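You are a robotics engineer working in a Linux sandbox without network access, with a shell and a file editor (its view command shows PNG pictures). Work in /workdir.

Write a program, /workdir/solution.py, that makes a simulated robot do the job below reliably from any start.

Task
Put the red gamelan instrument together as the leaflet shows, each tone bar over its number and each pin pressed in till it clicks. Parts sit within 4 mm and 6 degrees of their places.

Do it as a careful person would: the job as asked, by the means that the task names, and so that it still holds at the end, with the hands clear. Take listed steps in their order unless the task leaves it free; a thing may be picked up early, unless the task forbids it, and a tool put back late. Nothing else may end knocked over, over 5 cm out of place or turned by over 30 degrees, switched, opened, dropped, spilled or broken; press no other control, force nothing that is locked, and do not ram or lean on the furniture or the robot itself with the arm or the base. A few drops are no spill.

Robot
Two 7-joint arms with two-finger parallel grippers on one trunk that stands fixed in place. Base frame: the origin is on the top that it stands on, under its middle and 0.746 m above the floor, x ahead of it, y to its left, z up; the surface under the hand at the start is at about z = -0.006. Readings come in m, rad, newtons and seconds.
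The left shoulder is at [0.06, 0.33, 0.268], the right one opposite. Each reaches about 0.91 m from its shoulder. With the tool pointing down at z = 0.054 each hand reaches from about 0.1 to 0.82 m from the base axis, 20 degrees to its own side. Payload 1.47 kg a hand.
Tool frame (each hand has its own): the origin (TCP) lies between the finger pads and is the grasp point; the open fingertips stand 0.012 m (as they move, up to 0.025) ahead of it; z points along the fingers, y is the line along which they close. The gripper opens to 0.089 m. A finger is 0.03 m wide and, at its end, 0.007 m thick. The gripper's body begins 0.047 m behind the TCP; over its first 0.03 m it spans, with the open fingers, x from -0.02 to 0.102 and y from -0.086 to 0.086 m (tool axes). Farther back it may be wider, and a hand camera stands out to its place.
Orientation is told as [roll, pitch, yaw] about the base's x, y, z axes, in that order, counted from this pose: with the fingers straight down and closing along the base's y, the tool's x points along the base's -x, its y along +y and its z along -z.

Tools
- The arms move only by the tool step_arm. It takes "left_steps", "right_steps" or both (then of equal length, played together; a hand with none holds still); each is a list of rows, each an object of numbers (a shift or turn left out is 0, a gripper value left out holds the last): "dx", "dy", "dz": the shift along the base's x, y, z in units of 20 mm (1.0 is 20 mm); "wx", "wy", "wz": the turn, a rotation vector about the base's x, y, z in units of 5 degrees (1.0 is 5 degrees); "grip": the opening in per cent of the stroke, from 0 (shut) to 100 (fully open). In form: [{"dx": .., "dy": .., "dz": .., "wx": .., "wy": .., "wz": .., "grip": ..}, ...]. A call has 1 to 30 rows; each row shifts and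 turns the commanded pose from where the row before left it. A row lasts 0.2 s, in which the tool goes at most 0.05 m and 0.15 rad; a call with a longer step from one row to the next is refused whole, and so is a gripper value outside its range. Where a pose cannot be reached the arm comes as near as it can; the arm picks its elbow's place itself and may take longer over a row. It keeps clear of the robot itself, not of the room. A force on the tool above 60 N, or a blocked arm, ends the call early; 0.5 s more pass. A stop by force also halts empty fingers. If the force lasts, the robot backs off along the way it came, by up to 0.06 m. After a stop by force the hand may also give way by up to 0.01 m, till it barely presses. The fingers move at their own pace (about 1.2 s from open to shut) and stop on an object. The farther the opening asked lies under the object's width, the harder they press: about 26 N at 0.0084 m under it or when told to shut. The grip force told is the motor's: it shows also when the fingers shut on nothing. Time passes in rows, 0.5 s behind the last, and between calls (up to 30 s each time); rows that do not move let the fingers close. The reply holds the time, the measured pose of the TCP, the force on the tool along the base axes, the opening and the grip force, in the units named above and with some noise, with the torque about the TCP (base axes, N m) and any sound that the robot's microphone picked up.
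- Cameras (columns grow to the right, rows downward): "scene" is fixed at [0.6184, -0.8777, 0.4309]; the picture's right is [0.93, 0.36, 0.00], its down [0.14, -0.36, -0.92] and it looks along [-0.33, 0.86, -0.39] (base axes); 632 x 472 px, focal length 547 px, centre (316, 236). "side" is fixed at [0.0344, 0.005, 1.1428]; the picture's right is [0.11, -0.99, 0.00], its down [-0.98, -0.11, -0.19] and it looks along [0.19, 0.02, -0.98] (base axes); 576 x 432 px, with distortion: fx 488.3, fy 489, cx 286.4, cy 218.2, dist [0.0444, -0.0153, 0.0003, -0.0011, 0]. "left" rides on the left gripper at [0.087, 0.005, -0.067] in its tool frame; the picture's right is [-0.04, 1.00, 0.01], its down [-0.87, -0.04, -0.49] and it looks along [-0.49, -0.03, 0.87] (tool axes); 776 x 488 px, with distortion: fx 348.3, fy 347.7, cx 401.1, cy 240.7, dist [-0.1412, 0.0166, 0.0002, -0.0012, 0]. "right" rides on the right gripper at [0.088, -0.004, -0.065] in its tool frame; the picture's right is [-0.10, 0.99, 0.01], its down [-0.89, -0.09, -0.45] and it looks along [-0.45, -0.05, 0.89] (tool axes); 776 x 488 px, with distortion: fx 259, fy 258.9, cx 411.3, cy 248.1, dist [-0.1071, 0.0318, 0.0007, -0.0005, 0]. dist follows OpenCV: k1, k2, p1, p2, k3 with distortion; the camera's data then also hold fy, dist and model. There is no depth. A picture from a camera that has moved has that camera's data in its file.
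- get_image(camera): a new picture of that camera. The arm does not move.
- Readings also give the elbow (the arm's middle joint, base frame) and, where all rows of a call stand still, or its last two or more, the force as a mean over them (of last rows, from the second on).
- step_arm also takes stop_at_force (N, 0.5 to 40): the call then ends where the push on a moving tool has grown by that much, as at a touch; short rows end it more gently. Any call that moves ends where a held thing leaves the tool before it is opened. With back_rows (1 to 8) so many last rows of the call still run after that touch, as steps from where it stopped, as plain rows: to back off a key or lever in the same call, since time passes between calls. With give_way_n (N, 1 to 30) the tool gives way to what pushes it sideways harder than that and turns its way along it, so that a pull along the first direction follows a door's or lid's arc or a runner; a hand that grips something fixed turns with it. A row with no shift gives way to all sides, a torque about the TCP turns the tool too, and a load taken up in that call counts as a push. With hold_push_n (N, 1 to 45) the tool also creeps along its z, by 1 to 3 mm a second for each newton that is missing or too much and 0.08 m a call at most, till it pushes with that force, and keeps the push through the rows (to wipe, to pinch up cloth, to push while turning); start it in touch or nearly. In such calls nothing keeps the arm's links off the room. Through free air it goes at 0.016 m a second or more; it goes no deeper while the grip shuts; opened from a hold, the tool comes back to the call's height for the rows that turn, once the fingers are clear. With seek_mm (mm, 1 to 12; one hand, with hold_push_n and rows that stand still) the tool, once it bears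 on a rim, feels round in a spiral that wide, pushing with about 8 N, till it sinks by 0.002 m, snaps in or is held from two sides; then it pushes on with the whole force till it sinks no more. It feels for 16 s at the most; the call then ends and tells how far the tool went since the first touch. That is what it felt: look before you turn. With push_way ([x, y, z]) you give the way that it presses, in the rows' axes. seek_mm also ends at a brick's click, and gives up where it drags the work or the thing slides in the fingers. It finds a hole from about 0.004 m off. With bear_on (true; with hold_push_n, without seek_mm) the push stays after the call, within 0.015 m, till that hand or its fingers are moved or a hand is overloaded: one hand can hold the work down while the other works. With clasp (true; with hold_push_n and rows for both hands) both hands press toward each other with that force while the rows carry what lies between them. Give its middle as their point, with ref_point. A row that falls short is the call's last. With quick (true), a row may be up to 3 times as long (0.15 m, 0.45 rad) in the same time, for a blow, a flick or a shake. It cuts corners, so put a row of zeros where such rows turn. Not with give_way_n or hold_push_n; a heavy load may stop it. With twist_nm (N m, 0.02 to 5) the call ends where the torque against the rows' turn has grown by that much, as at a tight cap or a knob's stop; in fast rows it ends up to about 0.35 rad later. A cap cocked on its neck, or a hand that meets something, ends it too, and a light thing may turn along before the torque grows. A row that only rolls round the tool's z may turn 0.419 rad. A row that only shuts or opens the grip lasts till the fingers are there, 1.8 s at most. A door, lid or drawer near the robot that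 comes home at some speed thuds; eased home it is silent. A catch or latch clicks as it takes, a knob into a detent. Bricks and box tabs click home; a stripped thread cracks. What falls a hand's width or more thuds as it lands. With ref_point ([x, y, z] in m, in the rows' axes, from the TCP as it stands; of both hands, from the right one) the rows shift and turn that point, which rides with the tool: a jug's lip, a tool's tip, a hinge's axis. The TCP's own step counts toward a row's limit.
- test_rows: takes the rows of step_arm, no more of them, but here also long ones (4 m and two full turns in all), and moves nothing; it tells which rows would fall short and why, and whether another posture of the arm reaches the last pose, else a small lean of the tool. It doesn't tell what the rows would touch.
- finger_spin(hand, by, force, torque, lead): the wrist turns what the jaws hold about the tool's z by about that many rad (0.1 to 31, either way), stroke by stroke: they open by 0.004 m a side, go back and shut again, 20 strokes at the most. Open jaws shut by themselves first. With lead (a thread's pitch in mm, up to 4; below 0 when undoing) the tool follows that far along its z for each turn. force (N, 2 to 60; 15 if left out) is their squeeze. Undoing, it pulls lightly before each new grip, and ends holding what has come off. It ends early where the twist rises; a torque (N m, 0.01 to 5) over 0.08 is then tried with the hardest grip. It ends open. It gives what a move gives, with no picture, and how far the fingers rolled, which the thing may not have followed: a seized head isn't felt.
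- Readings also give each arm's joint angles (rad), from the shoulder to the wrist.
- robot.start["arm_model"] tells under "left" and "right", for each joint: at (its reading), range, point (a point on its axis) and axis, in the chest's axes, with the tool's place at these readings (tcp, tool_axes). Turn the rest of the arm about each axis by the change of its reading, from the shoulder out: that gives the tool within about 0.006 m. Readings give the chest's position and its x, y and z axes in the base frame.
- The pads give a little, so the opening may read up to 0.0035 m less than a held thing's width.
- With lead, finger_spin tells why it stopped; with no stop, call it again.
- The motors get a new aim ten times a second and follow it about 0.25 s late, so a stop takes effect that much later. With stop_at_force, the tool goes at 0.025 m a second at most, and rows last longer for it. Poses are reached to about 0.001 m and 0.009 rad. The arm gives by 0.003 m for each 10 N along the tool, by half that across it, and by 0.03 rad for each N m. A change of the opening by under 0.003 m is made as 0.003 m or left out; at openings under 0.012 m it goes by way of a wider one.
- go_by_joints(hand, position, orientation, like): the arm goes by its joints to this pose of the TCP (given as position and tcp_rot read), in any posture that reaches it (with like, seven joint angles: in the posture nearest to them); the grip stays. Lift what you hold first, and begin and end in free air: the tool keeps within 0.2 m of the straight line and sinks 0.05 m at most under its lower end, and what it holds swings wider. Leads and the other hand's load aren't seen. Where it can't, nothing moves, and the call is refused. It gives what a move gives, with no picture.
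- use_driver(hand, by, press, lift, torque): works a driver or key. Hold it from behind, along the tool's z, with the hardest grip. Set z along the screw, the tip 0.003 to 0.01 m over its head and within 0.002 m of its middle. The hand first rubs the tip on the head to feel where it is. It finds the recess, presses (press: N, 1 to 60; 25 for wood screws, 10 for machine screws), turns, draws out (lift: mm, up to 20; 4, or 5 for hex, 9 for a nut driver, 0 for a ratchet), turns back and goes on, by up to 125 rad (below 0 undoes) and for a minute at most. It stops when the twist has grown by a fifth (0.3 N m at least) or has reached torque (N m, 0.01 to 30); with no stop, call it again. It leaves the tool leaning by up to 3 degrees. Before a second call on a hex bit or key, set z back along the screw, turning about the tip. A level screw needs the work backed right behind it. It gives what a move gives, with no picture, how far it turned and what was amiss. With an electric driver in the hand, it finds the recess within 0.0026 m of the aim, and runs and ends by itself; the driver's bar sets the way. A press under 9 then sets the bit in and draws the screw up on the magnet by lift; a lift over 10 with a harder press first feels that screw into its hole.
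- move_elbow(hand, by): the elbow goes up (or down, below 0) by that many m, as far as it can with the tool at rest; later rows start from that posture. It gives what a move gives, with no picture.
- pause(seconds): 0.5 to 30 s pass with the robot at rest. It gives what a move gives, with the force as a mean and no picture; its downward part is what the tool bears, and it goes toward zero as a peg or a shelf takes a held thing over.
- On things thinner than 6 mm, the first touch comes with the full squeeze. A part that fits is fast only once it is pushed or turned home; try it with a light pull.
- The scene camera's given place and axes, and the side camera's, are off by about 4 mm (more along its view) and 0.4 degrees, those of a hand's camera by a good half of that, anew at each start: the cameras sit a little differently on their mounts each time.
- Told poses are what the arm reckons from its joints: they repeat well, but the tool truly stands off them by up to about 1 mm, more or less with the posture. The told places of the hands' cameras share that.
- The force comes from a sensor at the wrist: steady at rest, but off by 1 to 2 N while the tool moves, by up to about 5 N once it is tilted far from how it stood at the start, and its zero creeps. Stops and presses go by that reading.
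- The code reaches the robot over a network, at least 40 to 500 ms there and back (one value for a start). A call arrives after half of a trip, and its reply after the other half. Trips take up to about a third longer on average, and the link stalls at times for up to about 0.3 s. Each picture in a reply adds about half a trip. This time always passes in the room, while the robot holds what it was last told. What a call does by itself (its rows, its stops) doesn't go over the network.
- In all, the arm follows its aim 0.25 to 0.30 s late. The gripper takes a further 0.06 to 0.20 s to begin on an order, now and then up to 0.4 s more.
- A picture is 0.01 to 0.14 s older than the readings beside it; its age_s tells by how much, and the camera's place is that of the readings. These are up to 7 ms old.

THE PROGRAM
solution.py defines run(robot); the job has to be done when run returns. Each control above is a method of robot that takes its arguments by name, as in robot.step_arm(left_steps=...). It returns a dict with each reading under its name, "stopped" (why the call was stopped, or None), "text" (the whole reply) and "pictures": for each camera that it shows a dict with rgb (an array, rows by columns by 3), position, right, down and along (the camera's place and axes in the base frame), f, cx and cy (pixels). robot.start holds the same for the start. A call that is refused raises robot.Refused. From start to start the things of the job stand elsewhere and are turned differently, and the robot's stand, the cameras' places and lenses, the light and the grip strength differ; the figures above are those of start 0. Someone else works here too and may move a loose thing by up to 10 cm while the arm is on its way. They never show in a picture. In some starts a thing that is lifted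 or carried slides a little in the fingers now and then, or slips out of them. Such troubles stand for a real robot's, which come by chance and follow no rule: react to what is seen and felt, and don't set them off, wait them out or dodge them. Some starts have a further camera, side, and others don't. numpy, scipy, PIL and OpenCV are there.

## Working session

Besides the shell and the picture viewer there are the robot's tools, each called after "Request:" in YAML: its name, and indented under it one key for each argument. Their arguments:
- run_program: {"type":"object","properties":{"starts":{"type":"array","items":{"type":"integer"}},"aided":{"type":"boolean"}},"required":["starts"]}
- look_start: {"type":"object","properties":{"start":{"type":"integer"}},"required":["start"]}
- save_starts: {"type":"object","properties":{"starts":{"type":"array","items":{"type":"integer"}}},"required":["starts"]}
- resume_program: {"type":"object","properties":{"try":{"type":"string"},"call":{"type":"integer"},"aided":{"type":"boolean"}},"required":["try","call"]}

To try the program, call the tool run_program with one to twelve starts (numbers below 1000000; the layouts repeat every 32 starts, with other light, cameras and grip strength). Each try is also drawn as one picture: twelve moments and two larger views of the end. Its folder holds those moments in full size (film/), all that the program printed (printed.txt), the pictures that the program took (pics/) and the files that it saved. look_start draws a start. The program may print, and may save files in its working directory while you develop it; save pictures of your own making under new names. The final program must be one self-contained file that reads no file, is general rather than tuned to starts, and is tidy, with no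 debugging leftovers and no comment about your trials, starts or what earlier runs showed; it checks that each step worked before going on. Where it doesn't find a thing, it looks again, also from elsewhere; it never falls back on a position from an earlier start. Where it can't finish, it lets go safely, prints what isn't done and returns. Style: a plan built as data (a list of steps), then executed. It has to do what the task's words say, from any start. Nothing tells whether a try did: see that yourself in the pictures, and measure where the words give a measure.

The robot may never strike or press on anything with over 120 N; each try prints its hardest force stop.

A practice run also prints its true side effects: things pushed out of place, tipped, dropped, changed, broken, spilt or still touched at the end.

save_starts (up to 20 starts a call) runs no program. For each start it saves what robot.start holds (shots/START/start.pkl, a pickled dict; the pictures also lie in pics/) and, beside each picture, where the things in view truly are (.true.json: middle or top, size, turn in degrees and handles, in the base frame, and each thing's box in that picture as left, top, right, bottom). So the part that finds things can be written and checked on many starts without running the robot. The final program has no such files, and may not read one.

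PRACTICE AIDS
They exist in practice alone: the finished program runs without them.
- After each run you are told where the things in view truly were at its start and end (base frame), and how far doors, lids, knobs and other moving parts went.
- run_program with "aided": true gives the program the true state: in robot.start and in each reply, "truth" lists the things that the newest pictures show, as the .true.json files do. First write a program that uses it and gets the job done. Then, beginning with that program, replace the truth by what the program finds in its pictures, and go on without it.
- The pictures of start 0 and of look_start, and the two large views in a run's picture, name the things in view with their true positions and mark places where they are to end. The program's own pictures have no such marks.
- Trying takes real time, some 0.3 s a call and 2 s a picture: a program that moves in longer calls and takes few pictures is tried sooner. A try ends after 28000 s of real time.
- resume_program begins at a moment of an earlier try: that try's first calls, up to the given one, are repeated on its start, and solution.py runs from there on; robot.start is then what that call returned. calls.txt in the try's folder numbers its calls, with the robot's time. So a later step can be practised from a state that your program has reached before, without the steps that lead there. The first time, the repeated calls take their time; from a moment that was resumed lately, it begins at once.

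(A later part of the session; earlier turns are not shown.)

```bash
cd /workdir && wc -l src/*.py && cat src/90_job.py
```

```text
   129 src/00_geometry.py
   127 src/10_arm.py
   146 src/20_view.py
   101 src/25_shape.py
    38 src/30_trough.py
   329 src/40_kinds.py
   165 src/50_room.py
   211 src/60_body.py
   120 src/70_stock.py
   160 src/80_planner.py
   302 src/90_job.py
  1828 total
# --------------------------------------------------------------------------
# The job
# --------------------------------------------------------------------------

Step = namedtuple("Step", "task kind seat entry engaged push pinned", defaults=[None])
LIGHT_TOUCH, TOUCH, FIRM_PUSH, ATTEMPTS = 4.0, 6.0, 50.0, 12
PECKS = np.array([(0, 0), (0, 0), (3, 0), (-3, 0), (0, 2.5), (0, -2.5), (6, 0), (-6, 0), (9, 0), (-9, 0)]) * MM


def build_plan(scale):
    """The leaflet's steps.

    A seat is told in the trough's frame. A part enters at entry above it, is led in with the force push,
    and may be let go once it is lower than engaged. A pin goes through the bar of the step pinned, and is
    then pressed till it clicks.
    """
    bars = []
    bars += [Bar(scale, index, bars) for index in range(7)]
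    pin, scroll, mallet = Pin(scale), Scroll(scale), Mallet(scale)
    laying = [Step(f"lay {bar.name} over its number", bar, pose(at=(x, 0, 0.008)), 0.019, 0.004, 4) for bar, x in zip(bars, BAR_X)]
    pinning = [Step(f"press in the pin of {step.kind.name}", pin, pose(UPRIGHT, (x, -y, 0.022)), 0.032, PIN_ENGAGED, 8, step)
               for step, x, y in zip(laying, BAR_X, BAR_HOLE_Y)]
    return [*laying, *pinning,
            Step("fit the left scroll", scroll, pose(UPRIGHT, -MORTISE_X * EX), 0.022, 0.007, 10),
            Step("fit the right scroll", scroll, HALF_TURN @ pose(UPRIGHT, -MORTISE_X * EX), 0.022, 0.007, 10),
            Step("lay the mallet in its cradles", mallet, pose(turn(EZ, -np.pi / 2), (-0.008, -0.108, -0.0205)), 0.014, 0.009, 4)]


class Job:
    def __init__(self, robot):
        self.room = Room()
        self.body = Body(robot, self.room)
        self.stock = Stock(self.body, self.room)
        self.planner = Planner(self.body, self.room, self.stock)
        self.attitudes, self.attempts, self.begun = dict.fromkeys(HANDS, TOOL_DOWN), Counter(), set()

    def creep(self, hand, goal, force=TOUCH, speed=0.025):
        """Moves toward the goal till the hand feels that force; returns how far short it stays."""
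        self.body.glide(hand, goal, speed, stop_at_force=force)
        return norm(self.body.tool(hand)[:3, 3] - goal[:3, 3])

    def measure_load(self, hand, view):
        """Finds how the load lies between the pads, along which it may have slid or turned."""
        load, tool = self.body.loads[hand], self.body.tool(hand)
        shape, pads = load.kind.shape, tool @ pose(at=0.018 * EZ)
        x, z, pitch = combos(np.arange(-12, 13, 2) * MM, np.arange(-6, 11, 2) * MM, np.arange(-32, 33, 4) * DEGREE)
        slips = pose(turn(EY, pitch), np.c_[x, 0 * x, z]) @ inv(pads) @ tool @ load.frame
        doubts = 0.3 * np.tanh(norm(np.c_[2 * x, z, 0.04 * pitch]) / 0.01)
        held = slips[np.argmax(shape.match([view], pads @ slips, 0.002) - doubts)]
        twist, share = fit_edges([view], lambda twist, _: shape.edges(pads @ nudge(twist) @ held, view.eye), shape.paint.tint,
                                 (0.002, 0.0004, 0.002, 0.002, 0.02, 0.003), (8, 5, 3))
        if share < 0.3:
            raise Setback(f"the {load.kind.name} has turned in the fingers")
        load.frame = inv(tool) @ pads @ nudge(twist) @ held

    def take_hold(self, hand, part):
        """Notes the part as the hand's load; the pads have centred it and set it square."""
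        kind, tool = part.kind, self.body.tool(hand)
        held, pads = inv(tool) @ part.frame, pose(at=0.018 * EZ)
        across = unit(held[1, :3] * [1, 0, 1]) if kind.shape.is_round else np.round(held[1, :3])
        across = held[:3, :3] @ across
        if across[1] > 0.97:
            held = pads @ nudge(np.r_[0, 0, 0, np.cross(across, EY)]) @ inv(pads) @ held
        points = carry(held, kind.points)
        y = points[(np.abs(points[:, 0]) < FINGER_HALF) & (points[:, 2] < tip_reach(self.body.opening(hand))), 1]
        self.body.loads[hand] = Part(kind, shifted(held, -(y.min() + y.max()) / 2 * EY) if len(y) else held)

    def pick_up(self, part, way, clutter):
        body, hand, tool = self.body, way.hand, part.frame @ way.grasp["tool"]
        self.planner.misses.append(tool)
        body.travel(hand, way.postures)
        body.grip(hand, way.opening)
        if self.creep(hand, backed(tool, STANDOFF)) > 0.005:
            raise Setback(f"the hand met something above the {part.kind.name}")
        view = body.look(hand)
        sight = np.linspace(part.points[::5], view.eye, 30)
        in_sight = view.sees(sight[0]) & (clutter.distance(sight[2:]) > 0.003).all(0)
        if in_sight.mean() > 0.6 and not part.kind.shows(view, part.frame):
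            raise Setback(f"the {part.kind.name} is no longer where it was")
        if self.creep(hand, tool, LIGHT_TOUCH) > 0.004 or body.grip(hand, 0) < EMPTY:
            self.creep(hand, backed(body.tool(hand), STANDOFF), 20)
            raise Setback(f"the fingers did not get hold of the {part.kind.name}")
        self.stock.loose.remove(part)
        self.take_hold(hand, part)
        self.attitudes[hand] = tool[:3, :3]
        if self.creep(hand, shifted(body.tool(hand), 0.03 * EZ), 40) > 0.015:
            self.stock.loose.append(self.let_go(hand, -STANDOFF * tool[:3, 2]))
            raise Setback(f"the {part.kind.name} does not come free")
        body.rise(hand)
        self.planner.misses.pop()

    def let_go(self, hand, away):
        """Opens the fingers a little and draws them back by that shift; returns the part as it was left."""
        body = self.body
        load, tool, body.loads[hand] = body.loads[hand], body.tool(hand), None
        body.grip(hand, eased(body.opening(hand), 0.005))
        self.creep(hand, shifted(body.tool(hand), away), 20)
        return Part(load.kind, tool @ load.frame)

    def set_down(self, hand):
        goal = self.planner.resting_place(hand, self.body.loads[hand], self.attitudes[hand])
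        if goal.cost >= NEVER:
            raise Setback("there is no free place on the table")
        self.planner.rests.append(goal.tool[:3, 3])
        self.body.travel(hand, goal.postures)
        if self.creep(hand, shifted(goal.tool, 0.01 * EZ)) < 0.005:
            self.creep(hand, shifted(goal.tool, -0.04 * EZ), 3, 0.01)
        self.stock.loose.append(self.let_go(hand, 0.03 * EZ))

    def hand_over(self, giver, seat):
        body, taker, load = self.body, OTHER[giver], self.body.loads[giver]
        cost, grasp, postures = self.planner.meeting(giver, load.kind, inv(load.frame), body.opening(giver), seat)
        if cost >= NEVER:
            raise Setback(f"the {load.kind.name} cannot be handed over as it is held")
        body.travel(giver, postures[giver][::-1])
        body.rise(taker)
        body.grip(taker, eased(grasp["width"], 0.006))
        body.follow(taker, body.route(taker, postures[taker][0], True))
        tool = body.tool(giver) @ load.frame @ grasp["tool"]
        body.move(taker, backed(tool, 0.03), 0.05)
        if self.creep(taker, tool, LIGHT_TOUCH) < 0.003:
            with suppress(Slip):
                body.grip(taker, 0)
        if abs(body.opening(taker) - grasp["width"]) > 0.005:
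            body.grip(taker, eased(grasp["width"], 0.006))
            self.creep(taker, backed(body.tool(taker), STANDOFF), 20)
            raise Setback(f"the {taker} hand did not get hold of the {load.kind.name}")
        self.take_hold(taker, Part(load.kind, tool @ inv(grasp["tool"])))
        self.attitudes[taker] = TOOL_DOWN
        self.let_go(giver, -STANDOFF * body.tool(giver)[:3, 2])
        return taker

    def lift(self, kind, seat, reluctance):
        """Picks up a part of this kind, for the seat or, with none, to shift it; returns the way it was taken.

        If another kind of part lies over it, that one is picked up instead, to be shifted.
        """
        parts, views = self.stock.seek(kind, reluctance)
        clutters = {part: Clutter(self.room, part, views, self.stock.overviews) for part in parts}
        ways = {part: self.planner.choose(part, seat, clutter) for part, clutter in clutters.items()}
        part, way = min(ways.items(), key=lambda option: option[1].cost)
        if seat is not None and way.cost > kind.shift_cost + 6:
            for other in self.stock.loose:
                if other.kind not in kind.family and KDTree(other.points[:, :2]).query(part.points[:, :2])[0].min() < 0.012:
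                    return self.lift(other.kind, None, lambda rival: 10 * norm(rival.centre - other.centre))
        if way.cost >= NEVER:
            self.planner.misses.append(part.frame)
            raise Setback(f"the fingers cannot get at the {kind.name}")
        self.pick_up(part, way, clutters[part])
        return way

    def fetch(self, kind, seat):
        """Gets a part of this kind into a hand, held ready for the seat; returns the hand."""
        def reluctance(part):
            missed = sum(norm(miss[:3, 3] - part.centre) < 0.05 for miss in self.planner.misses)
            return 0.3 * missed - 0.3 * norm(part.centre - seat[:3, 3]) - (not part.views)

        for _ in range(4):
            way = self.lift(kind, seat, reluctance)
            if way.grasp["use"] != SHIFT:
                return way.hand if way.grasp["use"] == FIT else self.hand_over(way.hand, seat)
            self.set_down(way.hand)
        raise Setback(f"no {kind.name} could be fetched")

    def hole_offset(self, laying, view):
        """How far the hole of a bar that is to be pinned lies off its socket."""
        bar, seat = laying.kind, self.room.place(laying.seat)
        seen = bar.seen_near([view], seat)
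        return np.zeros(3) if seen is None else carry(seen - seat, -bar.hole_y * EY) * [1, 1, 0]

    def insert(self, hand, step):
        """Lowers the load into its seat, feeling round if it is blocked; a pin draws its bar into line on the way."""
        body, room, load = self.body, self.room, self.body.loads[hand]
        goal = self.planner.landing(hand, load.kind, inv(load.frame), body.opening(hand), room.place(step.seat))
        if goal.cost >= NEVER:
            raise Setback(f"the {load.kind.name} cannot be fitted as it is held")
        seat, entry = inv(room.trough) @ goal.tool @ load.frame, step.entry * room.scale * EZ
        body.travel(hand, goal.postures)
        self.begun.add(step.task)
        for peck in PECKS:
            self.creep(hand, shifted(room.trough @ seat @ inv(load.frame), entry + 0.018 * EZ))
            view = body.look(hand)
            if isinstance(load.kind, Bar):
                self.measure_load(hand, view)
            view.block([Solid(carry(body.tool(hand), load.corners))])
            room.follow_trough([view])
            tool = room.trough @ seat @ inv(load.frame)
            tool = shifted(tool, unit(tool[:3, :2] @ peck * [1, 1, 0]) * norm(peck))
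            stops = [entry + 0.005 * EZ, entry - 0.008 * EZ]
            if step.pinned:
                stops = [*(stops + self.hole_offset(step.pinned, view)), entry - 0.009 * EZ]
            if not any(body.glide(hand, shifted(tool, stop), 0.012, stop_at_force=LIGHT_TOUCH) for stop in stops):
                body.glide(hand, shifted(tool, -0.005 * EZ), 0.012, stop_at_force=step.push)
            short = body.tool(hand)[2, 3] - tool[2, 3]
            if short < step.engaged * room.scale:
                return
            body.move(hand, shifted(body.tool(hand), entry + (0.012 - min(short, entry[2])) * EZ), 0.04)
        raise Setback(f"the {load.kind.name} does not go in")

    def go_over(self, step):
        """Brings an empty hand over the step's seat; returns the hand."""
        options = [(goal.cost, hand, goal.postures) for hand in HANDS
                   for _, goal in self.planner.fittings(hand, step.kind, self.room.place(step.seat))]
        if not options:
            raise NoWay("neither hand gets over the place")
        _, hand, postures = cheapest(options)
        self.body.travel(hand, postures)
        return hand

    def press(self, hand, step):
        """Presses a pin home with the shut fingertips, in small steps that make up for the arm's giving way."""
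        body, pin = self.body, Part(step.kind, self.room.place(step.seat))
        top = pose(body.tool(hand)[:3, :3], [*pin.frame[:2, 3], pin.points[:, 2].max()])
        home = backed(top, tip_reach(0) - carry(inv(top), pin.points)[:, 2].min())
        body.grip(hand, 0)
        self.creep(hand, shifted(home, 0.024 * EZ))
        self.creep(hand, shifted(home, -0.008 * EZ), 3, 0.008)
        pushed = np.zeros(6)
        for _ in range(30):
            miss, force = twist_between(body.tool(hand), home), body.force(hand)
            play = 0.005 if "snap" in body.heard else 0.0025 if force[2] > FIRM_PUSH else 0
            if play or not -0.022 < miss[2] < 0.004:
                break
            push = np.r_[0.9 * miss[:2] + 0.0003 * force[:2], -0.003, 0.9 * miss[3:]]
            pushed += push
            if body.step(hand, push, 0.008):
                pushed[:] = 0
        body.step(hand, np.r_[0.012 * EZ, 0, 0, 0] - pushed, 0.06)
        if abs(miss[2]) >= play:
            raise Setback("the pin did not click home")

    def carry_out(self, step):
        """Does one step; if an earlier try got to the seat, it first looks at what that try has left."""
        body, room, stock = self.body, self.room, self.stock
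        body.heard, again = "", step.task in self.begun
        if again and stock.inspect(step):
            if step.pinned:
                self.press(self.go_over(step), step)
        elif again and step.pinned and not stock.inspect(step.pinned):
            stock.loose.append(Part(step.pinned.kind, room.place(room.fitted.pop(step.pinned.task).seat)))
            raise Setback(f"{step.pinned.kind.name} has left its place")
        else:
            hand = self.fetch(step.kind, room.place(step.seat))
            self.insert(hand, step)
            stock.loose.append(self.let_go(hand, -0.035 * body.tool(hand)[:3, 2]))
            if step.pinned:
                self.press(hand, step)
            body.rise(hand)
            if not (step.pinned or (isinstance(step.kind, Bar) and stock.sits(step, [body.look(hand)])) or stock.inspect(step)):
                raise Setback(f"the {step.kind.name} is not seen in its place")
        room.fitted[step.task], self.planner.rests = step, []
        stock.loose = [part for part in stock.loose if part.kind is not step.kind or norm(part.centre - room.seated[-1].centre) > 0.025]

    def recover(self):
        """Empties the hands and lifts them clear; what has slipped out is expected below."""
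        body = self.body
        for hand, load in body.loads.items():
            body.loads[hand] = None
            if load and body.grip(hand, 0) < EMPTY:
                frame = body.tool(hand) @ load.frame
                self.stock.loose.append(Part(load.kind, shifted(frame, (self.room.table_z + 0.02 - frame[2, 3]) * EZ)))
            elif load:
                body.loads[hand] = load
                self.set_down(hand)
            body.rise(hand)

    def withdraw(self):
        for hand in HANDS:
            self.body.park(hand)

    def attempt(self, task, action, *arguments):
        """Tries the action once, starting with empty hands; tells whether it worked."""
        self.attempts[task] += 1
        try:
            self.recover()
            action(*arguments)
        except Setback as setback:
            print(f"Trying to {task}: {setback}")
            return False
        return True

    def persist(self, task, action):
        return any(self.attempt(task, action) for _ in range(ATTEMPTS))

    def execute(self, plan):
        """Takes the steps in their order, as far as it gets."""
        while (to_do := [step for step in plan if step.task not in self.room.fitted]) and self.attempts[to_do[0].task] < ATTEMPTS:
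            self.attempt(to_do[0].task, self.carry_out, to_do[0])
        if not self.persist("take the hands away", self.withdraw):
            print("Not done: take the hands away")
        print("Not done: " + "; ".join(step.task for step in to_do) if to_do else "The instrument is complete.")


def run(robot):
    job = Job(robot)
    if not job.persist("measure the room", job.stock.measure_room):
        print("Not done: the trough was not found, so nothing is fitted.")
        return
    plan = build_plan(job.room.scale)
    for kind, count in Counter(step.kind.family[0] for step in plan).items():
        job.stock.take_stock(kind, job.stock.overviews, 3 + 3 * count)
    job.execute(plan)
```

```bash
cd /workdir && cat src/00_geometry.py src/10_arm.py src/20_view.py src/25_shape.py src/30_trough.py
```

```text
import itertools
from collections import Counter, namedtuple
from contextlib import suppress

import cv2
import numpy as np
from scipy import ndimage
from scipy.spatial import ConvexHull, KDTree
from scipy.spatial.transform import Rotation

MM, DEGREE, FAR = 0.001, np.pi / 180, 9.0
HANDS = ("left", "right")
OTHER = {"left": "right", "right": "left"}
EX, EY, EZ = np.eye(3)


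class Setback(Exception):
    """A step did not work out; it may be tried again."""


class Slip(Setback):
    """A part has left the hand that held it."""


class NoWay(Setback):
    """An arm cannot get to where it was to go."""


# --------------------------------------------------------------------------
# Geometry. Poses are 4 x 4 matrices; all helpers take stacks of them, too.
# --------------------------------------------------------------------------

def norm(v):
    return np.linalg.norm(v, axis=-1)


def unit(v):
    v = np.asarray(v, float)
    return v / np.maximum(norm(v), 1e-12)[..., None]


def pose(rot=np.eye(3), at=(0, 0, 0)):
    rot, at = np.asarray(rot), np.asarray(at)
    out = np.zeros(np.broadcast_shapes(rot.shape[:-2], at.shape[:-1]) + (4, 4))
    out[..., :3, :3], out[..., :3, 3], out[..., 3, 3] = rot, at, 1
    return out


def inv(frames):
    return np.linalg.inv(frames)


def carry(frames, points):
    """Points given in the frames, told in the frames' parent."""
    return np.asarray(points) @ np.swapaxes(frames[..., :3, :3], -1, -2) + (
        frames[..., None, :3, 3] if np.ndim(points) > 1 else frames[..., :3, 3])


def shifted(frames, by):
    return pose(at=by) @ frames


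def turn(axis, angle):
    """Rotation matrices about unit axes."""
    k = np.cross(np.eye(3), np.asarray(axis, float)[..., None, :])
    angle = np.asarray(angle, float)[..., None, None]
    return np.eye(3) + np.sin(angle) * k + (1 - np.cos(angle)) * k @ k


def axes(z, x):
    """Rotation matrices with the given z axis and an x axis as near as can be to x."""
    z = unit(z)
    y = unit(np.cross(z, x))
    return np.stack(np.broadcast_arrays(np.cross(y, z), y, z), -1)


def nudge(twist):
    """The pose that shifts by twist[:3] and turns by the rotation vector twist[3:6]."""
    return pose(turn(unit(twist[..., 3:6]), norm(twist[..., 3:6])), twist[..., :3])


def twist_between(start, goal):
    """The shift and the rotation vector, in the room's axes, that take one pose to another."""
    return np.r_[goal[:3, 3] - start[:3, 3], Rotation.from_matrix(goal[:3, :3] @ start[:3, :3].T).as_rotvec()]


def heading(angle):
    return np.stack([np.cos(angle), np.sin(angle), np.zeros_like(angle)], -1)


def angle_between(a, b):
    trace = np.sum(a[..., :3, :3] * b[..., :3, :3], axis=(-1, -2))
    return np.arccos(np.clip((trace - 1) / 2, -1, 1))


def combos(*values):
    """All combinations of the values, as one array for each argument."""
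    return [g.ravel() for g in np.meshgrid(*values, indexing="ij")]


def around(count):
    return np.arange(count) * 2 * np.pi / count


def box(xs, ys, zs):
    return np.stack(combos(xs, ys, zs), 1).astype(float)


class Solid:
    """A convex body, given by points."""

    def __init__(self, points):
        hull = ConvexHull(points)
        self.corners = np.asarray(points)[hull.vertices]
        planes = np.unique(hull.equations.round(6), axis=0)
        self.normals, self.offsets = planes[:, :3], planes[:, 3]

    def distance(self, points):
        """A lower bound of the distance; below 0 inside."""
        return (points @ self.normals.T + self.offsets).max(-1)

    def hit(self, eye, rays):
        """How far each ray goes before it meets the body."""
        slope = rays @ self.normals.T
        cross = -(self.normals @ eye + self.offsets) / np.where(np.abs(slope) < 1e-9, 1e-9, slope)
        enter, leave = np.where(slope < 0, cross, 0).max(-1), np.where(slope >= 0, cross, FAR).min(-1)
        return np.where(np.maximum(enter, 0) < leave, enter, FAR)


# --------------------------------------------------------------------------
# The robot's body
# --------------------------------------------------------------------------

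TOOL_DOWN = np.diag([-1.0, 1.0, -1.0])
STROKE = 0.089
FINGER_HALF = 0.0155
MAST = np.array([[0.01, 0, z, 0.052] for z in (0.015, 0.05)] + [[x, 0, 0.1, 0.032] for x in (-0.07, -0.025, 0.02, 0.055)]
                + [[0.002 - 0.28 * h, 0, 0.13 + h, 0.028] for h in np.arange(0, 0.9, 0.04)])


def tip_reach(opening):
    """How far the fingertips stand ahead of the TCP; the fingers swing on 55 mm links."""
    return np.sqrt(0.055 ** 2 - (opening / 2 - 0.009) ** 2) - 0.0299


def hand_boxes(opening, margin):
    """Convex pieces of the fingers and the palm, in the tool frame."""
    half, tip, wide = opening / 2, tip_reach(opening), (-FINGER_HALF - margin, FINGER_HALF + margin)
    root = box(wide, (half - margin, half + 0.013 + 2 * margin), [tip - 0.04])
    finger = np.concatenate([root, box(wide, (half - margin, half + 0.008 + margin), [tip + margin])])
    link = np.concatenate([root, box(wide, (0, 0.06 + 0.6 * half + margin), (-0.042 - 0.3 * half, -0.075))])
    return [finger, link, finger * [1, -1, 1], link * [1, -1, 1], box((-0.027, 0.038), (-0.056, 0.056), (-0.044, -0.15))]


def hand_points(openings):
    """Points on the fingers, the palm and the camera for each opening, in the tool frame."""
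    half, tip = openings[:, None] / 2, tip_reach(openings)[:, None]
    out, back = np.array([(0, 0), (3, 0), (6, 0), (6, 7), (12, 13), (12, 21), (12, 30), (13, 39)]).T * MM
    share = np.linspace(0.2, 1, 5)
    y = np.c_[half + out, (1 - share) * (half + 0.013) + share * (0.058 + 0.68 * half)]
    z = np.c_[tip - back, (1 - share) * (tip - 0.039) + share * (-0.041 - 0.45 * half)]
    sides = [np.stack([np.full_like(y, x), side * y, z], -1) for x in np.linspace(-1, 1, 5) * FINGER_HALF for side in (1, -1)]
    palm = np.concatenate([box((-0.025, 0.005, 0.035), np.linspace(-0.053, 0.053, 5), [-0.046]),
                           box((0.075, 0.114), (-0.022, 0.022), [-0.066]), box([-0.058], (-0.018, 0.018), [-0.084])])
    return np.concatenate(sides + [np.broadcast_to(palm, (len(y),) + palm.shape)], 1)


def hand_balls(opening):
    """Balls (x, y, z, radius) that cover the hand, in the tool frame; the first six are the fingers'."""
    half = opening / 2
    pairs = [(0, half + 0.005, tip_reach(opening) - 0.012, 0.019), (0, half + 0.018, -0.022, 0.023),
             (0, 0.042 + 0.66 * half, -0.052, 0.02), (0.005, 0.025, -0.075, 0.037), (0, 0.015, -0.125, 0.042)]
    single = [(0, 0, -0.18, 0.05), (-0.042, 0, -0.103, 0.027), (0.094, 0, -0.083, 0.025), (0.06, 0, -0.11, 0.018)]
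    return np.array([(x, side * y, z, r) for x, y, z, r in pairs for side in (1, -1)] + single)


def place_balls(frames, balls):
    centres = carry(frames, balls[:, :3])
    return np.concatenate([centres, np.broadcast_to(balls[:, 3:], centres.shape[:-1] + (1,))], -1)


def ball_gap(a, b):
    """The least gap between two sets of balls."""
    a, b = a[..., :, None, :], b[..., None, :, :]
    return (norm(a[..., :3] - b[..., :3]) - a[..., 3] - b[..., 3]).min((-1, -2))


class Arm:
    """Kinematics and bulk of one arm. Postures come in stacks of shape (n, 7)."""

    def __init__(self, name, start):
        model, chest = start["arm_model"][name], np.array(start["chest position"])
        self.at, self.range = np.array(model["at"]), np.array(model["range"])
        self.points, self.axes = np.array(model["point"]) + chest, unit(model["axis"])
        tool_axes = np.array(model["tool_axes"])
        self.tool = pose(axes(tool_axes[2], tool_axes[0]), np.array(model["tcp"]) + chest)
        self.sense = np.sign(self.axes[0, 2])
        self.shoulder = self.points[0]
        self.column = np.array([[*self.shoulder[:2], z, 0.056] for z in np.arange(0, 0.29, 0.04)])
        plate, flange = box((-0.077, 0.077), (-0.067, 0.067), (-0.03, 0.001)), circle(0.064, 16) + [0.014 * EZ, 0 * EZ]
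        self.foot = [Solid(corners.reshape(-1, 3) + [*self.shoulder[:2], 0]) for corners in (plate, flange)]
        self.berth = np.concatenate([self.column, [[*self.shoulder, 0.125]]])

    def chain(self, q):
        """The tool's pose, and each joint's point and axis."""
        link, points, joint_axes = np.tile(np.eye(4), (len(q), 1, 1)), [], []
        for point, axis, angle in zip(self.points, self.axes, (q - self.at).T):
            points.append(carry(link, point))
            joint_axes.append(link[:, :3, :3] @ axis)
            rot = turn(axis, angle)
            link = link @ pose(rot, point - rot @ point)
        return link @ self.tool, np.stack(points, 1), np.stack(joint_axes, 1)

    def solve(self, goals, seed=None):
        """Elbow-up postures for the tool poses, and which of them are good."""
        if seed is None:
            wrist = carry(goals, -0.25 * EZ) - self.shoulder
            q = np.tile([0, -0.1, 0, 2.0, 0, 1.1, 0], (len(goals), 1)).astype(float)
            q[:, 0] = self.sense * np.arctan2(wrist[:, 1], wrist[:, 0])
        else:
            q = np.array(np.broadcast_to(seed, (len(goals), 7)))
        moving, todo = [0, 1, 3, 4, 5], np.arange(len(q))
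        for _ in range(30):
            tool, points, joint_axes = self.chain(q[todo])
            tcp, z = tool[:, None, :3, 3], tool[:, None, :3, 2]
            error = np.concatenate([goals[todo, :3, 3] - tcp[:, 0], 0.3 * (goals[todo, :3, 2] - z[:, 0])], 1)
            jac = np.concatenate([np.cross(joint_axes, tcp - points), 0.3 * np.cross(joint_axes, z)], 2)[:, moving]
            step = np.linalg.solve(jac @ jac.transpose(0, 2, 1) + 1e-4 * np.eye(5), jac @ error[..., None])[..., 0]
            q[np.ix_(todo, moving)] += step / np.maximum(1, np.abs(step).max(1, keepdims=True) / 0.35)
            q[:, :6] = np.clip(q[:, :6], self.range[:6, 0] + 0.03, self.range[:6, 1] - 0.03)
            todo = todo[norm(error) > 2e-4]
            if not len(todo):
                break
        tool, _, joint_axes = self.chain(q)
        have, want = tool[:, :3, 0], goals[:, :3, 0]
        q[:, 6] += np.arctan2(np.sum(np.cross(have, want) * joint_axes[:, 6], 1), np.sum(have * want, 1))
        if seed is None:
            q[:, 6] = (q[:, 6] + np.pi) % (2 * np.pi) - np.pi
        good = (np.abs(q[:, 6]) < self.range[6, 1] - 0.12) & (q[:, 3] > 0.55)
        good &= (np.abs(q[:, 5]) > 0.3) | (np.abs(q[:, 4]) < 0.2)
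        good[todo] = False
        return q, good

    def link_balls(self, q):
        """Balls that cover the links; the first five are the upper arm's."""
        _, p, a = self.chain(q)
        upper, fore = p[:, 2] - p[:, 1], self.sense * a[:, 4]
        balls = [(p[:, 1] + 0.06 * a[:, 1], 0.06), (p[:, 1] + 0.2 * upper + 0.065 * a[:, 1], 0.055),
                 (p[:, 1] + 0.4 * upper + 0.03 * a[:, 1], 0.075), (p[:, 1] + 0.62 * upper, 0.055),
                 (p[:, 1] + 0.82 * upper - 0.015 * a[:, 3], 0.055), (p[:, 3], 0.06), (p[:, 3] - 0.06 * a[:, 3], 0.055),
                 (p[:, 4] - 0.26 * fore - 0.04 * a[:, 3], 0.065), (p[:, 4] - 0.18 * fore, 0.05),
                 (p[:, 4] - 0.1 * fore - 0.02 * a[:, 5], 0.06), (p[:, 4], 0.055), (p[:, 4] - 0.045 * a[:, 5], 0.05),
                 (p[:, 6] - 0.09 * self.sense * a[:, 6], 0.055)]
        return np.stack([np.c_[centre, np.full(len(q), radius)] for centre, radius in balls], 1)


# --------------------------------------------------------------------------
# Pictures, and fitting shapes to them
# --------------------------------------------------------------------------

RED, GREEN, BLUE = np.eye(3)


def pick(image, pixels):
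    """The image's values at the pixels, interpolated."""
    flat = pixels.reshape(-1, 2).astype(np.float32)
    padded = np.resize(flat, (len(flat) // 512 + 1, 512, 2))
    values = cv2.remap(image, padded, None, cv2.INTER_LINEAR, borderMode=cv2.BORDER_REPLICATE)
    return values.reshape((-1,) + image.shape[2:])[:len(flat)].reshape(pixels.shape[:-1] + image.shape[2:])


class View:
    """A picture with its camera, and how far it sees before a known solid or ball is in the way."""

    def __init__(self, camera, picture, solids, balls):
        self.camera = camera
        self.rgb = cv2.GaussianBlur(picture["rgb"].astype(np.float32), (0, 0), 0.6)
        self.log = np.log(self.rgb + 12)
        self.size = np.array(self.rgb.shape[1::-1])
        self.frame = pose(axes(picture["along"], picture["right"]), picture["position"])
        self.focal = np.array([picture["f"], picture.get("fy", picture["f"])])
        self.centre = np.array([picture["cx"], picture["cy"]])
        self.lens = picture.get("dist", np.zeros(5))
        r2 = np.arange(0, 6, 0.02)
        self.rim = r2[np.cumprod(1 + 3 * self.lens[0] * r2 + 5 * self.lens[1] * r2 ** 2 > 0.25) > 0][-1]
        self.fan = self.rays(np.stack(np.meshgrid(*(np.arange(1.5, n + 4, 4) for n in self.size)), -1))
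        along = self.fan @ (balls[:, :3] - self.eye).T
        chord = along ** 2 - norm(balls[:, :3] - self.eye) ** 2 + balls[:, 3] ** 2
        self.depth = np.where((chord > 0) & (along > 0), along - np.sqrt(np.abs(chord)), FAR).min(-1)
        self.block(solids)

    def correct(self, fix, gains):
        self.frame, self.fan = self.frame @ fix, self.fan @ (self.frame @ fix @ inv(self.frame))[:3, :3].T
        self.log = np.log(self.rgb * np.float32(gains) + 12)

    def block(self, solids):
        for solid in solids:
            self.depth = np.minimum(self.depth, solid.hit(self.eye, self.fan))

    @property
    def eye(self):
        return self.frame[:3, 3]

    def bend(self, xy):
        k1, k2, p1, p2, k3 = self.lens
        x, y = xy[..., 0], xy[..., 1]
        r2 = x * x + y * y
        gain = 1 + r2 * (k1 + r2 * (k2 + r2 * k3)) + 2 * (p1 * y + p2 * x)
        return np.stack([x * gain + p2 * r2, y * gain + p1 * r2], -1)

    def project(self, points):
        local = (points - self.eye) @ self.frame[:3, :3]
        xy = local[..., :2] / np.maximum(local[..., 2:], 1e-4)
        inside = (xy * xy).sum(-1, keepdims=True) < self.rim
        return np.where(inside, self.bend(xy * inside) * self.focal + self.centre, -1e3)

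    def rays(self, pixels):
        xy = want = (np.asarray(pixels) - self.centre) / self.focal
        for _ in range(20):
            xy = np.clip(xy + want - self.bend(xy), -2.5, 2.5)
        return unit(xy @ self.frame[:3, :2].T + self.frame[:3, 2])

    def at_height(self, pixels, z):
        rays = self.rays(pixels)
        return self.eye + rays * ((z - self.eye[2]) / np.minimum(rays[..., 2], -1e-3))[..., None]

    def sees(self, points, pixels=None):
        pixels = self.project(points) if pixels is None else pixels
        within = np.clip(pixels, 4, self.size - 5)
        cells = within.astype(int) // 4
        return (within == pixels).all(-1) & (norm(points - self.eye) < self.depth[cells[..., 1], cells[..., 0]] + 0.008)

    def colour(self, points):
        return pick(self.log, self.project(points))


def outline(corners, step, closed=True):
    """Short segments (n, 2, 3) along a polygon in the plane z = 0; its inside lies to their left."""
    corners = np.c_[np.asarray(corners, float), np.zeros(len(corners))]
    segments = []
    for a, b in zip(corners, np.roll(corners, -1, 0)[:len(corners) - (not closed)]):
        points = np.linspace(a, b, max(round(norm(b - a) / step), 1) + 1)
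        segments.append(np.stack([points[:-1], points[1:]], 1))
    return np.concatenate(segments)


def rectangle(half_x, half_y, step):
    return outline([(-half_x, -half_y), (half_x, -half_y), (half_x, half_y), (-half_x, half_y)], step)


def circle(radius, count):
    return outline(radius / np.cos(np.pi / count) * heading(around(count))[:, :2], 1.0)


def find_edges(view, segments, tints, reach):
    """For each segment: the nearest clear edge within reach (pixels), its normal and a weight.

    A segment's tint is the mix of colours that is higher inside.
    """
    ends = view.project(segments)
    normal = unit(ends[:, 1] - ends[:, 0])[:, ::-1] * [-1, 1]
    steps = np.arange(-reach - 1.5, reach + 1.6, 0.5)
    profile = np.sqrt(pick(view.rgb, ends.mean(1)[:, None] + steps[:, None] * normal[:, None]) + 20)
    change = profile[:, :-4] - profile[:, 4:]
    agrees = (unit(change / profile[:, 2:-2]) * unit(tints)[:, None]).sum(-1)
    strength = norm(change) * np.clip(0.15 + agrees, 0, 0.7)
    before, at, after = strength[:, :-2], strength[:, 1:-1], strength[:, 2:]
    peaks = at * (at >= before) * (at > after)
    best = np.arange(len(at)), np.argmax(peaks * np.exp(-0.7 * (steps[3:-3] / reach) ** 2), 1)
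    offset = steps[3:-3][best[1]] + 0.25 * (after - before)[best] / np.maximum((2 * at - before - after)[best], 1e-6)
    weight = np.clip(peaks[best] - 0.2, 0, 1) * view.sees(segments.mean(1))
    return ends.mean(1) + (offset * (weight > 0))[:, None] * normal, normal, weight


def fit_edges(views, model, tints, spread, reaches):
    """Fits model(params, view), which gives segments, to the pictures' edges.

    The params start at zero and are expected within spread. Returns them, and the share of the
    segments in sight that lie on an edge.
    """
    spread = np.asarray(spread, float)
    params = np.zeros(len(spread))
    for reach in reaches:
        misses, slopes, weights = [], [], []
        for view in views:
            edges, normal, weight = find_edges(view, model(params, view), tints, reach)
            trials = [params, *(params + np.diag(1e-3 * spread))]
            pixels = view.project(np.array([model(trial, view).mean(1) for trial in trials]))
            miss = ((edges - pixels) * normal).sum(-1)
            misses.append(miss[0])
            slopes.append((miss[0] - miss[1:]).T * 1e3)
            weights.append(weight * (np.abs(miss[0] - miss[1:]).max(0) < 0.5))
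        miss, slope, weight = (np.concatenate(v) for v in (misses, slopes, weights))
        step = np.zeros(len(spread))
        for width in np.geomspace(reach, 0.2 * reach + 0.1, 6):
            weighted = slope.T * weight / (1 + ((miss - slope @ step) / width) ** 2) ** 2
            step = np.linalg.solve(weighted @ slope + np.eye(len(step)), weighted @ miss - params / spread)
        params = params + step * spread
    in_sight = sum(view.sees(model(params, view).mean(1)).sum() for view in views)
    return params, np.sum((weight > 0.1) & (np.abs(miss - slope @ step) < 1)) / max(in_sight, 8)


class Paint:
    """A surface colour: the mix (tint) in which it stands out, and its bounds.

    The bounds are those of a third of the log brightness, log red/green and log green/blue.
    A middling paint has more of its tint than some backgrounds, and less than others.
    """
    MEASURES = np.array([[1 / 9, 1, 0], [1 / 9, -1, 1], [1 / 9, 0, -1]])

    def __init__(self, tint, low=(-FAR,) * 3, high=(FAR,) * 3, middling=False):
        self.tint, self.low, self.high, self.middling = map(np.array, (tint, low, high, middling))

    def suits(self, colours):
        measures = colours @ self.MEASURES
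        return np.clip(1 - np.maximum(self.low - measures, measures - self.high).max(-1) / 0.15, 0, 1)


class Shape:
    """How a thing looks: outlines in its xy plane, drawn out along z or, if round, spun about y.

    Each piece is (segments, paint, depth, half, wall): how far the paint reaches inward, half the
    piece's thickness, and whether it is a wall rather than a mark on the two faces. Pieces of the
    sunk paint may be hidden in a hole while the thing stands upright.
    """

    def __init__(self, pieces, scale=1.0, is_round=False, lenience=0.05, sunk=None):
        self.is_round, self.lenience = is_round, lenience
        self.sunk = np.array([piece[1] is sunk for piece in pieces])
        self.segments = scale * np.concatenate([piece[0] for piece in pieces])
        paints, depth, self.wall = (np.array([p[k] for p in pieces for _ in p[0]]) for k in (1, 2, 4))
        half = np.concatenate([np.broadcast_to(p[3], p[0].shape[:2]) for p in pieces])
        self.paint = Paint(*zip(*((p.tint, p.low, p.high, p.middling) for p in paints)))
        self.depth, self.half = scale * depth, scale * half
        self.middles, self.lengths = self.segments.mean(1), norm(self.segments[:, 1] - self.segments[:, 0])
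        self.normals = np.cross(self.segments[:, 1] - self.segments[:, 0], EZ)
        joined = norm(self.segments[:, 0] - np.roll(self.segments[:, 1], 1, 0)) < 1e-6
        self.joins = np.arange(len(joined))[:, None] - np.c_[joined, 0 * joined]
        self.centre = (self.middles.min(0) + self.middles.max(0)) / 2
        self.radius = norm(self.middles - self.centre).max()
        self.members = np.repeat(np.eye(len(pieces)), [len(piece[0]) for piece in pieces], 0)
        self.members /= self.members.sum(0)

    def edges(self, frames, eye):
        """The segments that show from the eye."""
        if self.is_round:
            spun = axes(frames[..., :3, 1], eye - frames[..., :3, 3])[..., [1, 2, 0]]
            frames = pose(spun, frames[..., :3, 3])
        eye = (eye - frames[..., None, :3, 3]) @ frames[..., :3, :3]
        front = np.where(eye[..., 2] >= 0, 1, -1)
        wall_shows = self.wall & (((eye - self.middles) * self.normals).sum(-1) > 0)
        z = self.half * np.where(wall_shows, -front, front)[..., self.joins]
        local = self.segments + z[..., None] * EZ
        local = np.where(front[..., None, None] > 0, local, local[..., ::-1, :])
        return carry(frames, local.reshape(local.shape[:-3] + (-1, 3))).reshape(local.shape)

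    def match(self, views, frames, width):
        """How well the pictures show the thing at each pose, up to 1; every piece has to show."""
        total, count = np.zeros(frames.shape[:-2] + (1,)), 0.15
        for view in views:
            segments = self.edges(frames, view.eye)
            ends = view.project(segments)
            middle, along = (ends[..., 0, :] + ends[..., 1, :]) / 2, ends[..., 1, :] - ends[..., 0, :]
            zoom = view.focal[0] / norm(frames[..., None, None, :3, 3] - view.eye)
            outward = unit(along)[..., ::-1] * [-1, 1] * zoom
            inside = pick(view.log, middle - outward * np.minimum(width, self.depth)[:, None])
            contrast = ((inside - pick(view.log, middle + outward * width)) * self.paint.tint).sum(-1)
            shows = np.maximum(np.tanh(np.where(self.paint.middling, np.abs(contrast), contrast)), -0.2) * self.paint.suits(inside)
            seen = view.sees(segments[..., 0, :], middle) * norm(along) / (zoom[..., 0] * self.lengths)
            total, count = total + (shows * seen) @ self.members, count + seen @ self.members
        shares = np.maximum(total / count, 0 * self.sunk)
        credit = 0.6 * self.sunk * (frames[..., 2, 1:2] > 0.8) * shares[..., ~self.sunk].mean(-1, keepdims=True) ** 3
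        return np.exp(np.log(np.maximum(shares, credit) + self.lenience).mean(-1)) - self.lenience

    def climb(self, views, frames, widths, freedom=np.ones(6)):
        """Moves each pose to where it matches best, in random steps along the room's axes."""
        random = np.random.default_rng(0)
        for width in widths:
            twists = random.normal(size=(40, 6)) * freedom * np.repeat([0.6 * width, width / self.radius], 3)
            twists *= random.random((40, 6)) < np.linspace(0, 0.7, 40)[:, None] ** 0.5
            pivots = pose(at=carry(frames, self.centre))[:, None]
            trials = pivots @ nudge(twists) @ inv(pivots) @ frames[:, None]
            scores = self.match(views, trials, width)
            frames = trials[np.arange(len(frames)), scores.argmax(1)]
        return frames, scores.max(1)

    def fit(self, views, frame, spread, reaches=(4, 3, 2, 2)):
        """The pose near frame that fits the pictures' edges, and the share of edges that it meets."""
        twist, share = fit_edges(views, lambda t, view: self.edges(frame @ nudge(t), view.eye), self.paint.tint, spread, reaches)
        return frame @ nudge(twist), share


def best_views(views, points, count):
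    """The views that show the points most fully, nearly and steeply."""
    ways = [view.eye - points.mean(0) for view in views]
    merits = [view.sees(points).mean() ** 3 * unit(way)[2] ** 2 / norm(way) for view, way in zip(views, ways)]
    return [views[k] for k in np.argsort(merits)[::-1][:count] if merits[k] > 0.2 * max(merits)]


def top_few(frames, scores, count):
    return frames[np.argsort(-scores)[:count]]


# --------------------------------------------------------------------------
# The things' shapes at scale 1. The trough's frame lies in the middle of its
# top: x runs from place 1 to place 7, y from the sockets to the posts.
# --------------------------------------------------------------------------

TROUGH_HALF, TROUGH_HEIGHT, MORTISE_X, PIN_ENGAGED = (0.245, 0.075), 0.0555, 0.222, 0.018
BAR_X = (np.arange(7) - 3) * 0.058
BAR_HOLE_Y = np.linspace(0.054, 0.033, 7)


def trough_shape():
    pits = [rectangle(0.1997, 0.0138, 0.02)]
    pits += [rectangle(0.009, 0.0141, 0.005) + [x, 0, 0] for x in (-MORTISE_X, MORTISE_X)]
    pits += [rectangle(0.0027, 0.0027, 0.003) + [x, -y, 0] for x, y in zip(BAR_X, BAR_HOLE_Y)]
    rope = rectangle(0.196, 0.0031, 0.018) + [0, 0, 0.0037]
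    ropes = [rope + side * (0.0335 - 0.0604 * rope[..., :1]) * EY for side in (1, -1)]
    return Shape([(rectangle(*TROUGH_HALF, 0.015), Paint(2 * RED), 0.02, 0, False),
                  (np.concatenate(pits), Paint(-2 * RED), 0.003, 0, False),
                  (np.concatenate(ropes), Paint(2 * GREEN), 0.003, 0, False)])


TROUGH = trough_shape()
TROUGH_TOP = Shape([(rectangle(*TROUGH_HALF, 0.04), Paint(RED - GREEN), 0.015, 0, False),
                    (rectangle(*TROUGH_HALF, 0.04), Paint(RED), 0.015, 0, False)])
LEAFLET = Shape([(rectangle(0.21, 0.151, 0.03) + 0.151 * EY, Paint(RED + 0.5 * BLUE), 0.008, 0, False)])
LEAFLET_SLOPE = 60 * DEGREE
PAPER = np.array([0.043, 0.017, -0.06])
TABLE_HALF = (0.425, 0.65)
TABLE = Shape([(rectangle(*TABLE_HALF, 0.04), Paint((-3, 1.5, 1.5)), 0.03, 0, False)])


def trough_boxes():
    """The trough's body, its front shelf, the two cradles and the posts."""
    return ([box((-0.245, 0.245), (-0.075, 0.075), (-0.07, 0)), box((-0.085, 0.085), (-0.127, 0), (-0.07, -0.042))]
            + [box((x - 0.005, x + 0.005), (-0.121, -0.095), (-0.07, -0.014)) for x in (-0.035, 0.035)]
            + [box((-0.003, 0.003), (-0.003, 0.003), (0, 0.023)) + [x, y, 0] for x, y in zip(BAR_X, BAR_HOLE_Y)])
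```

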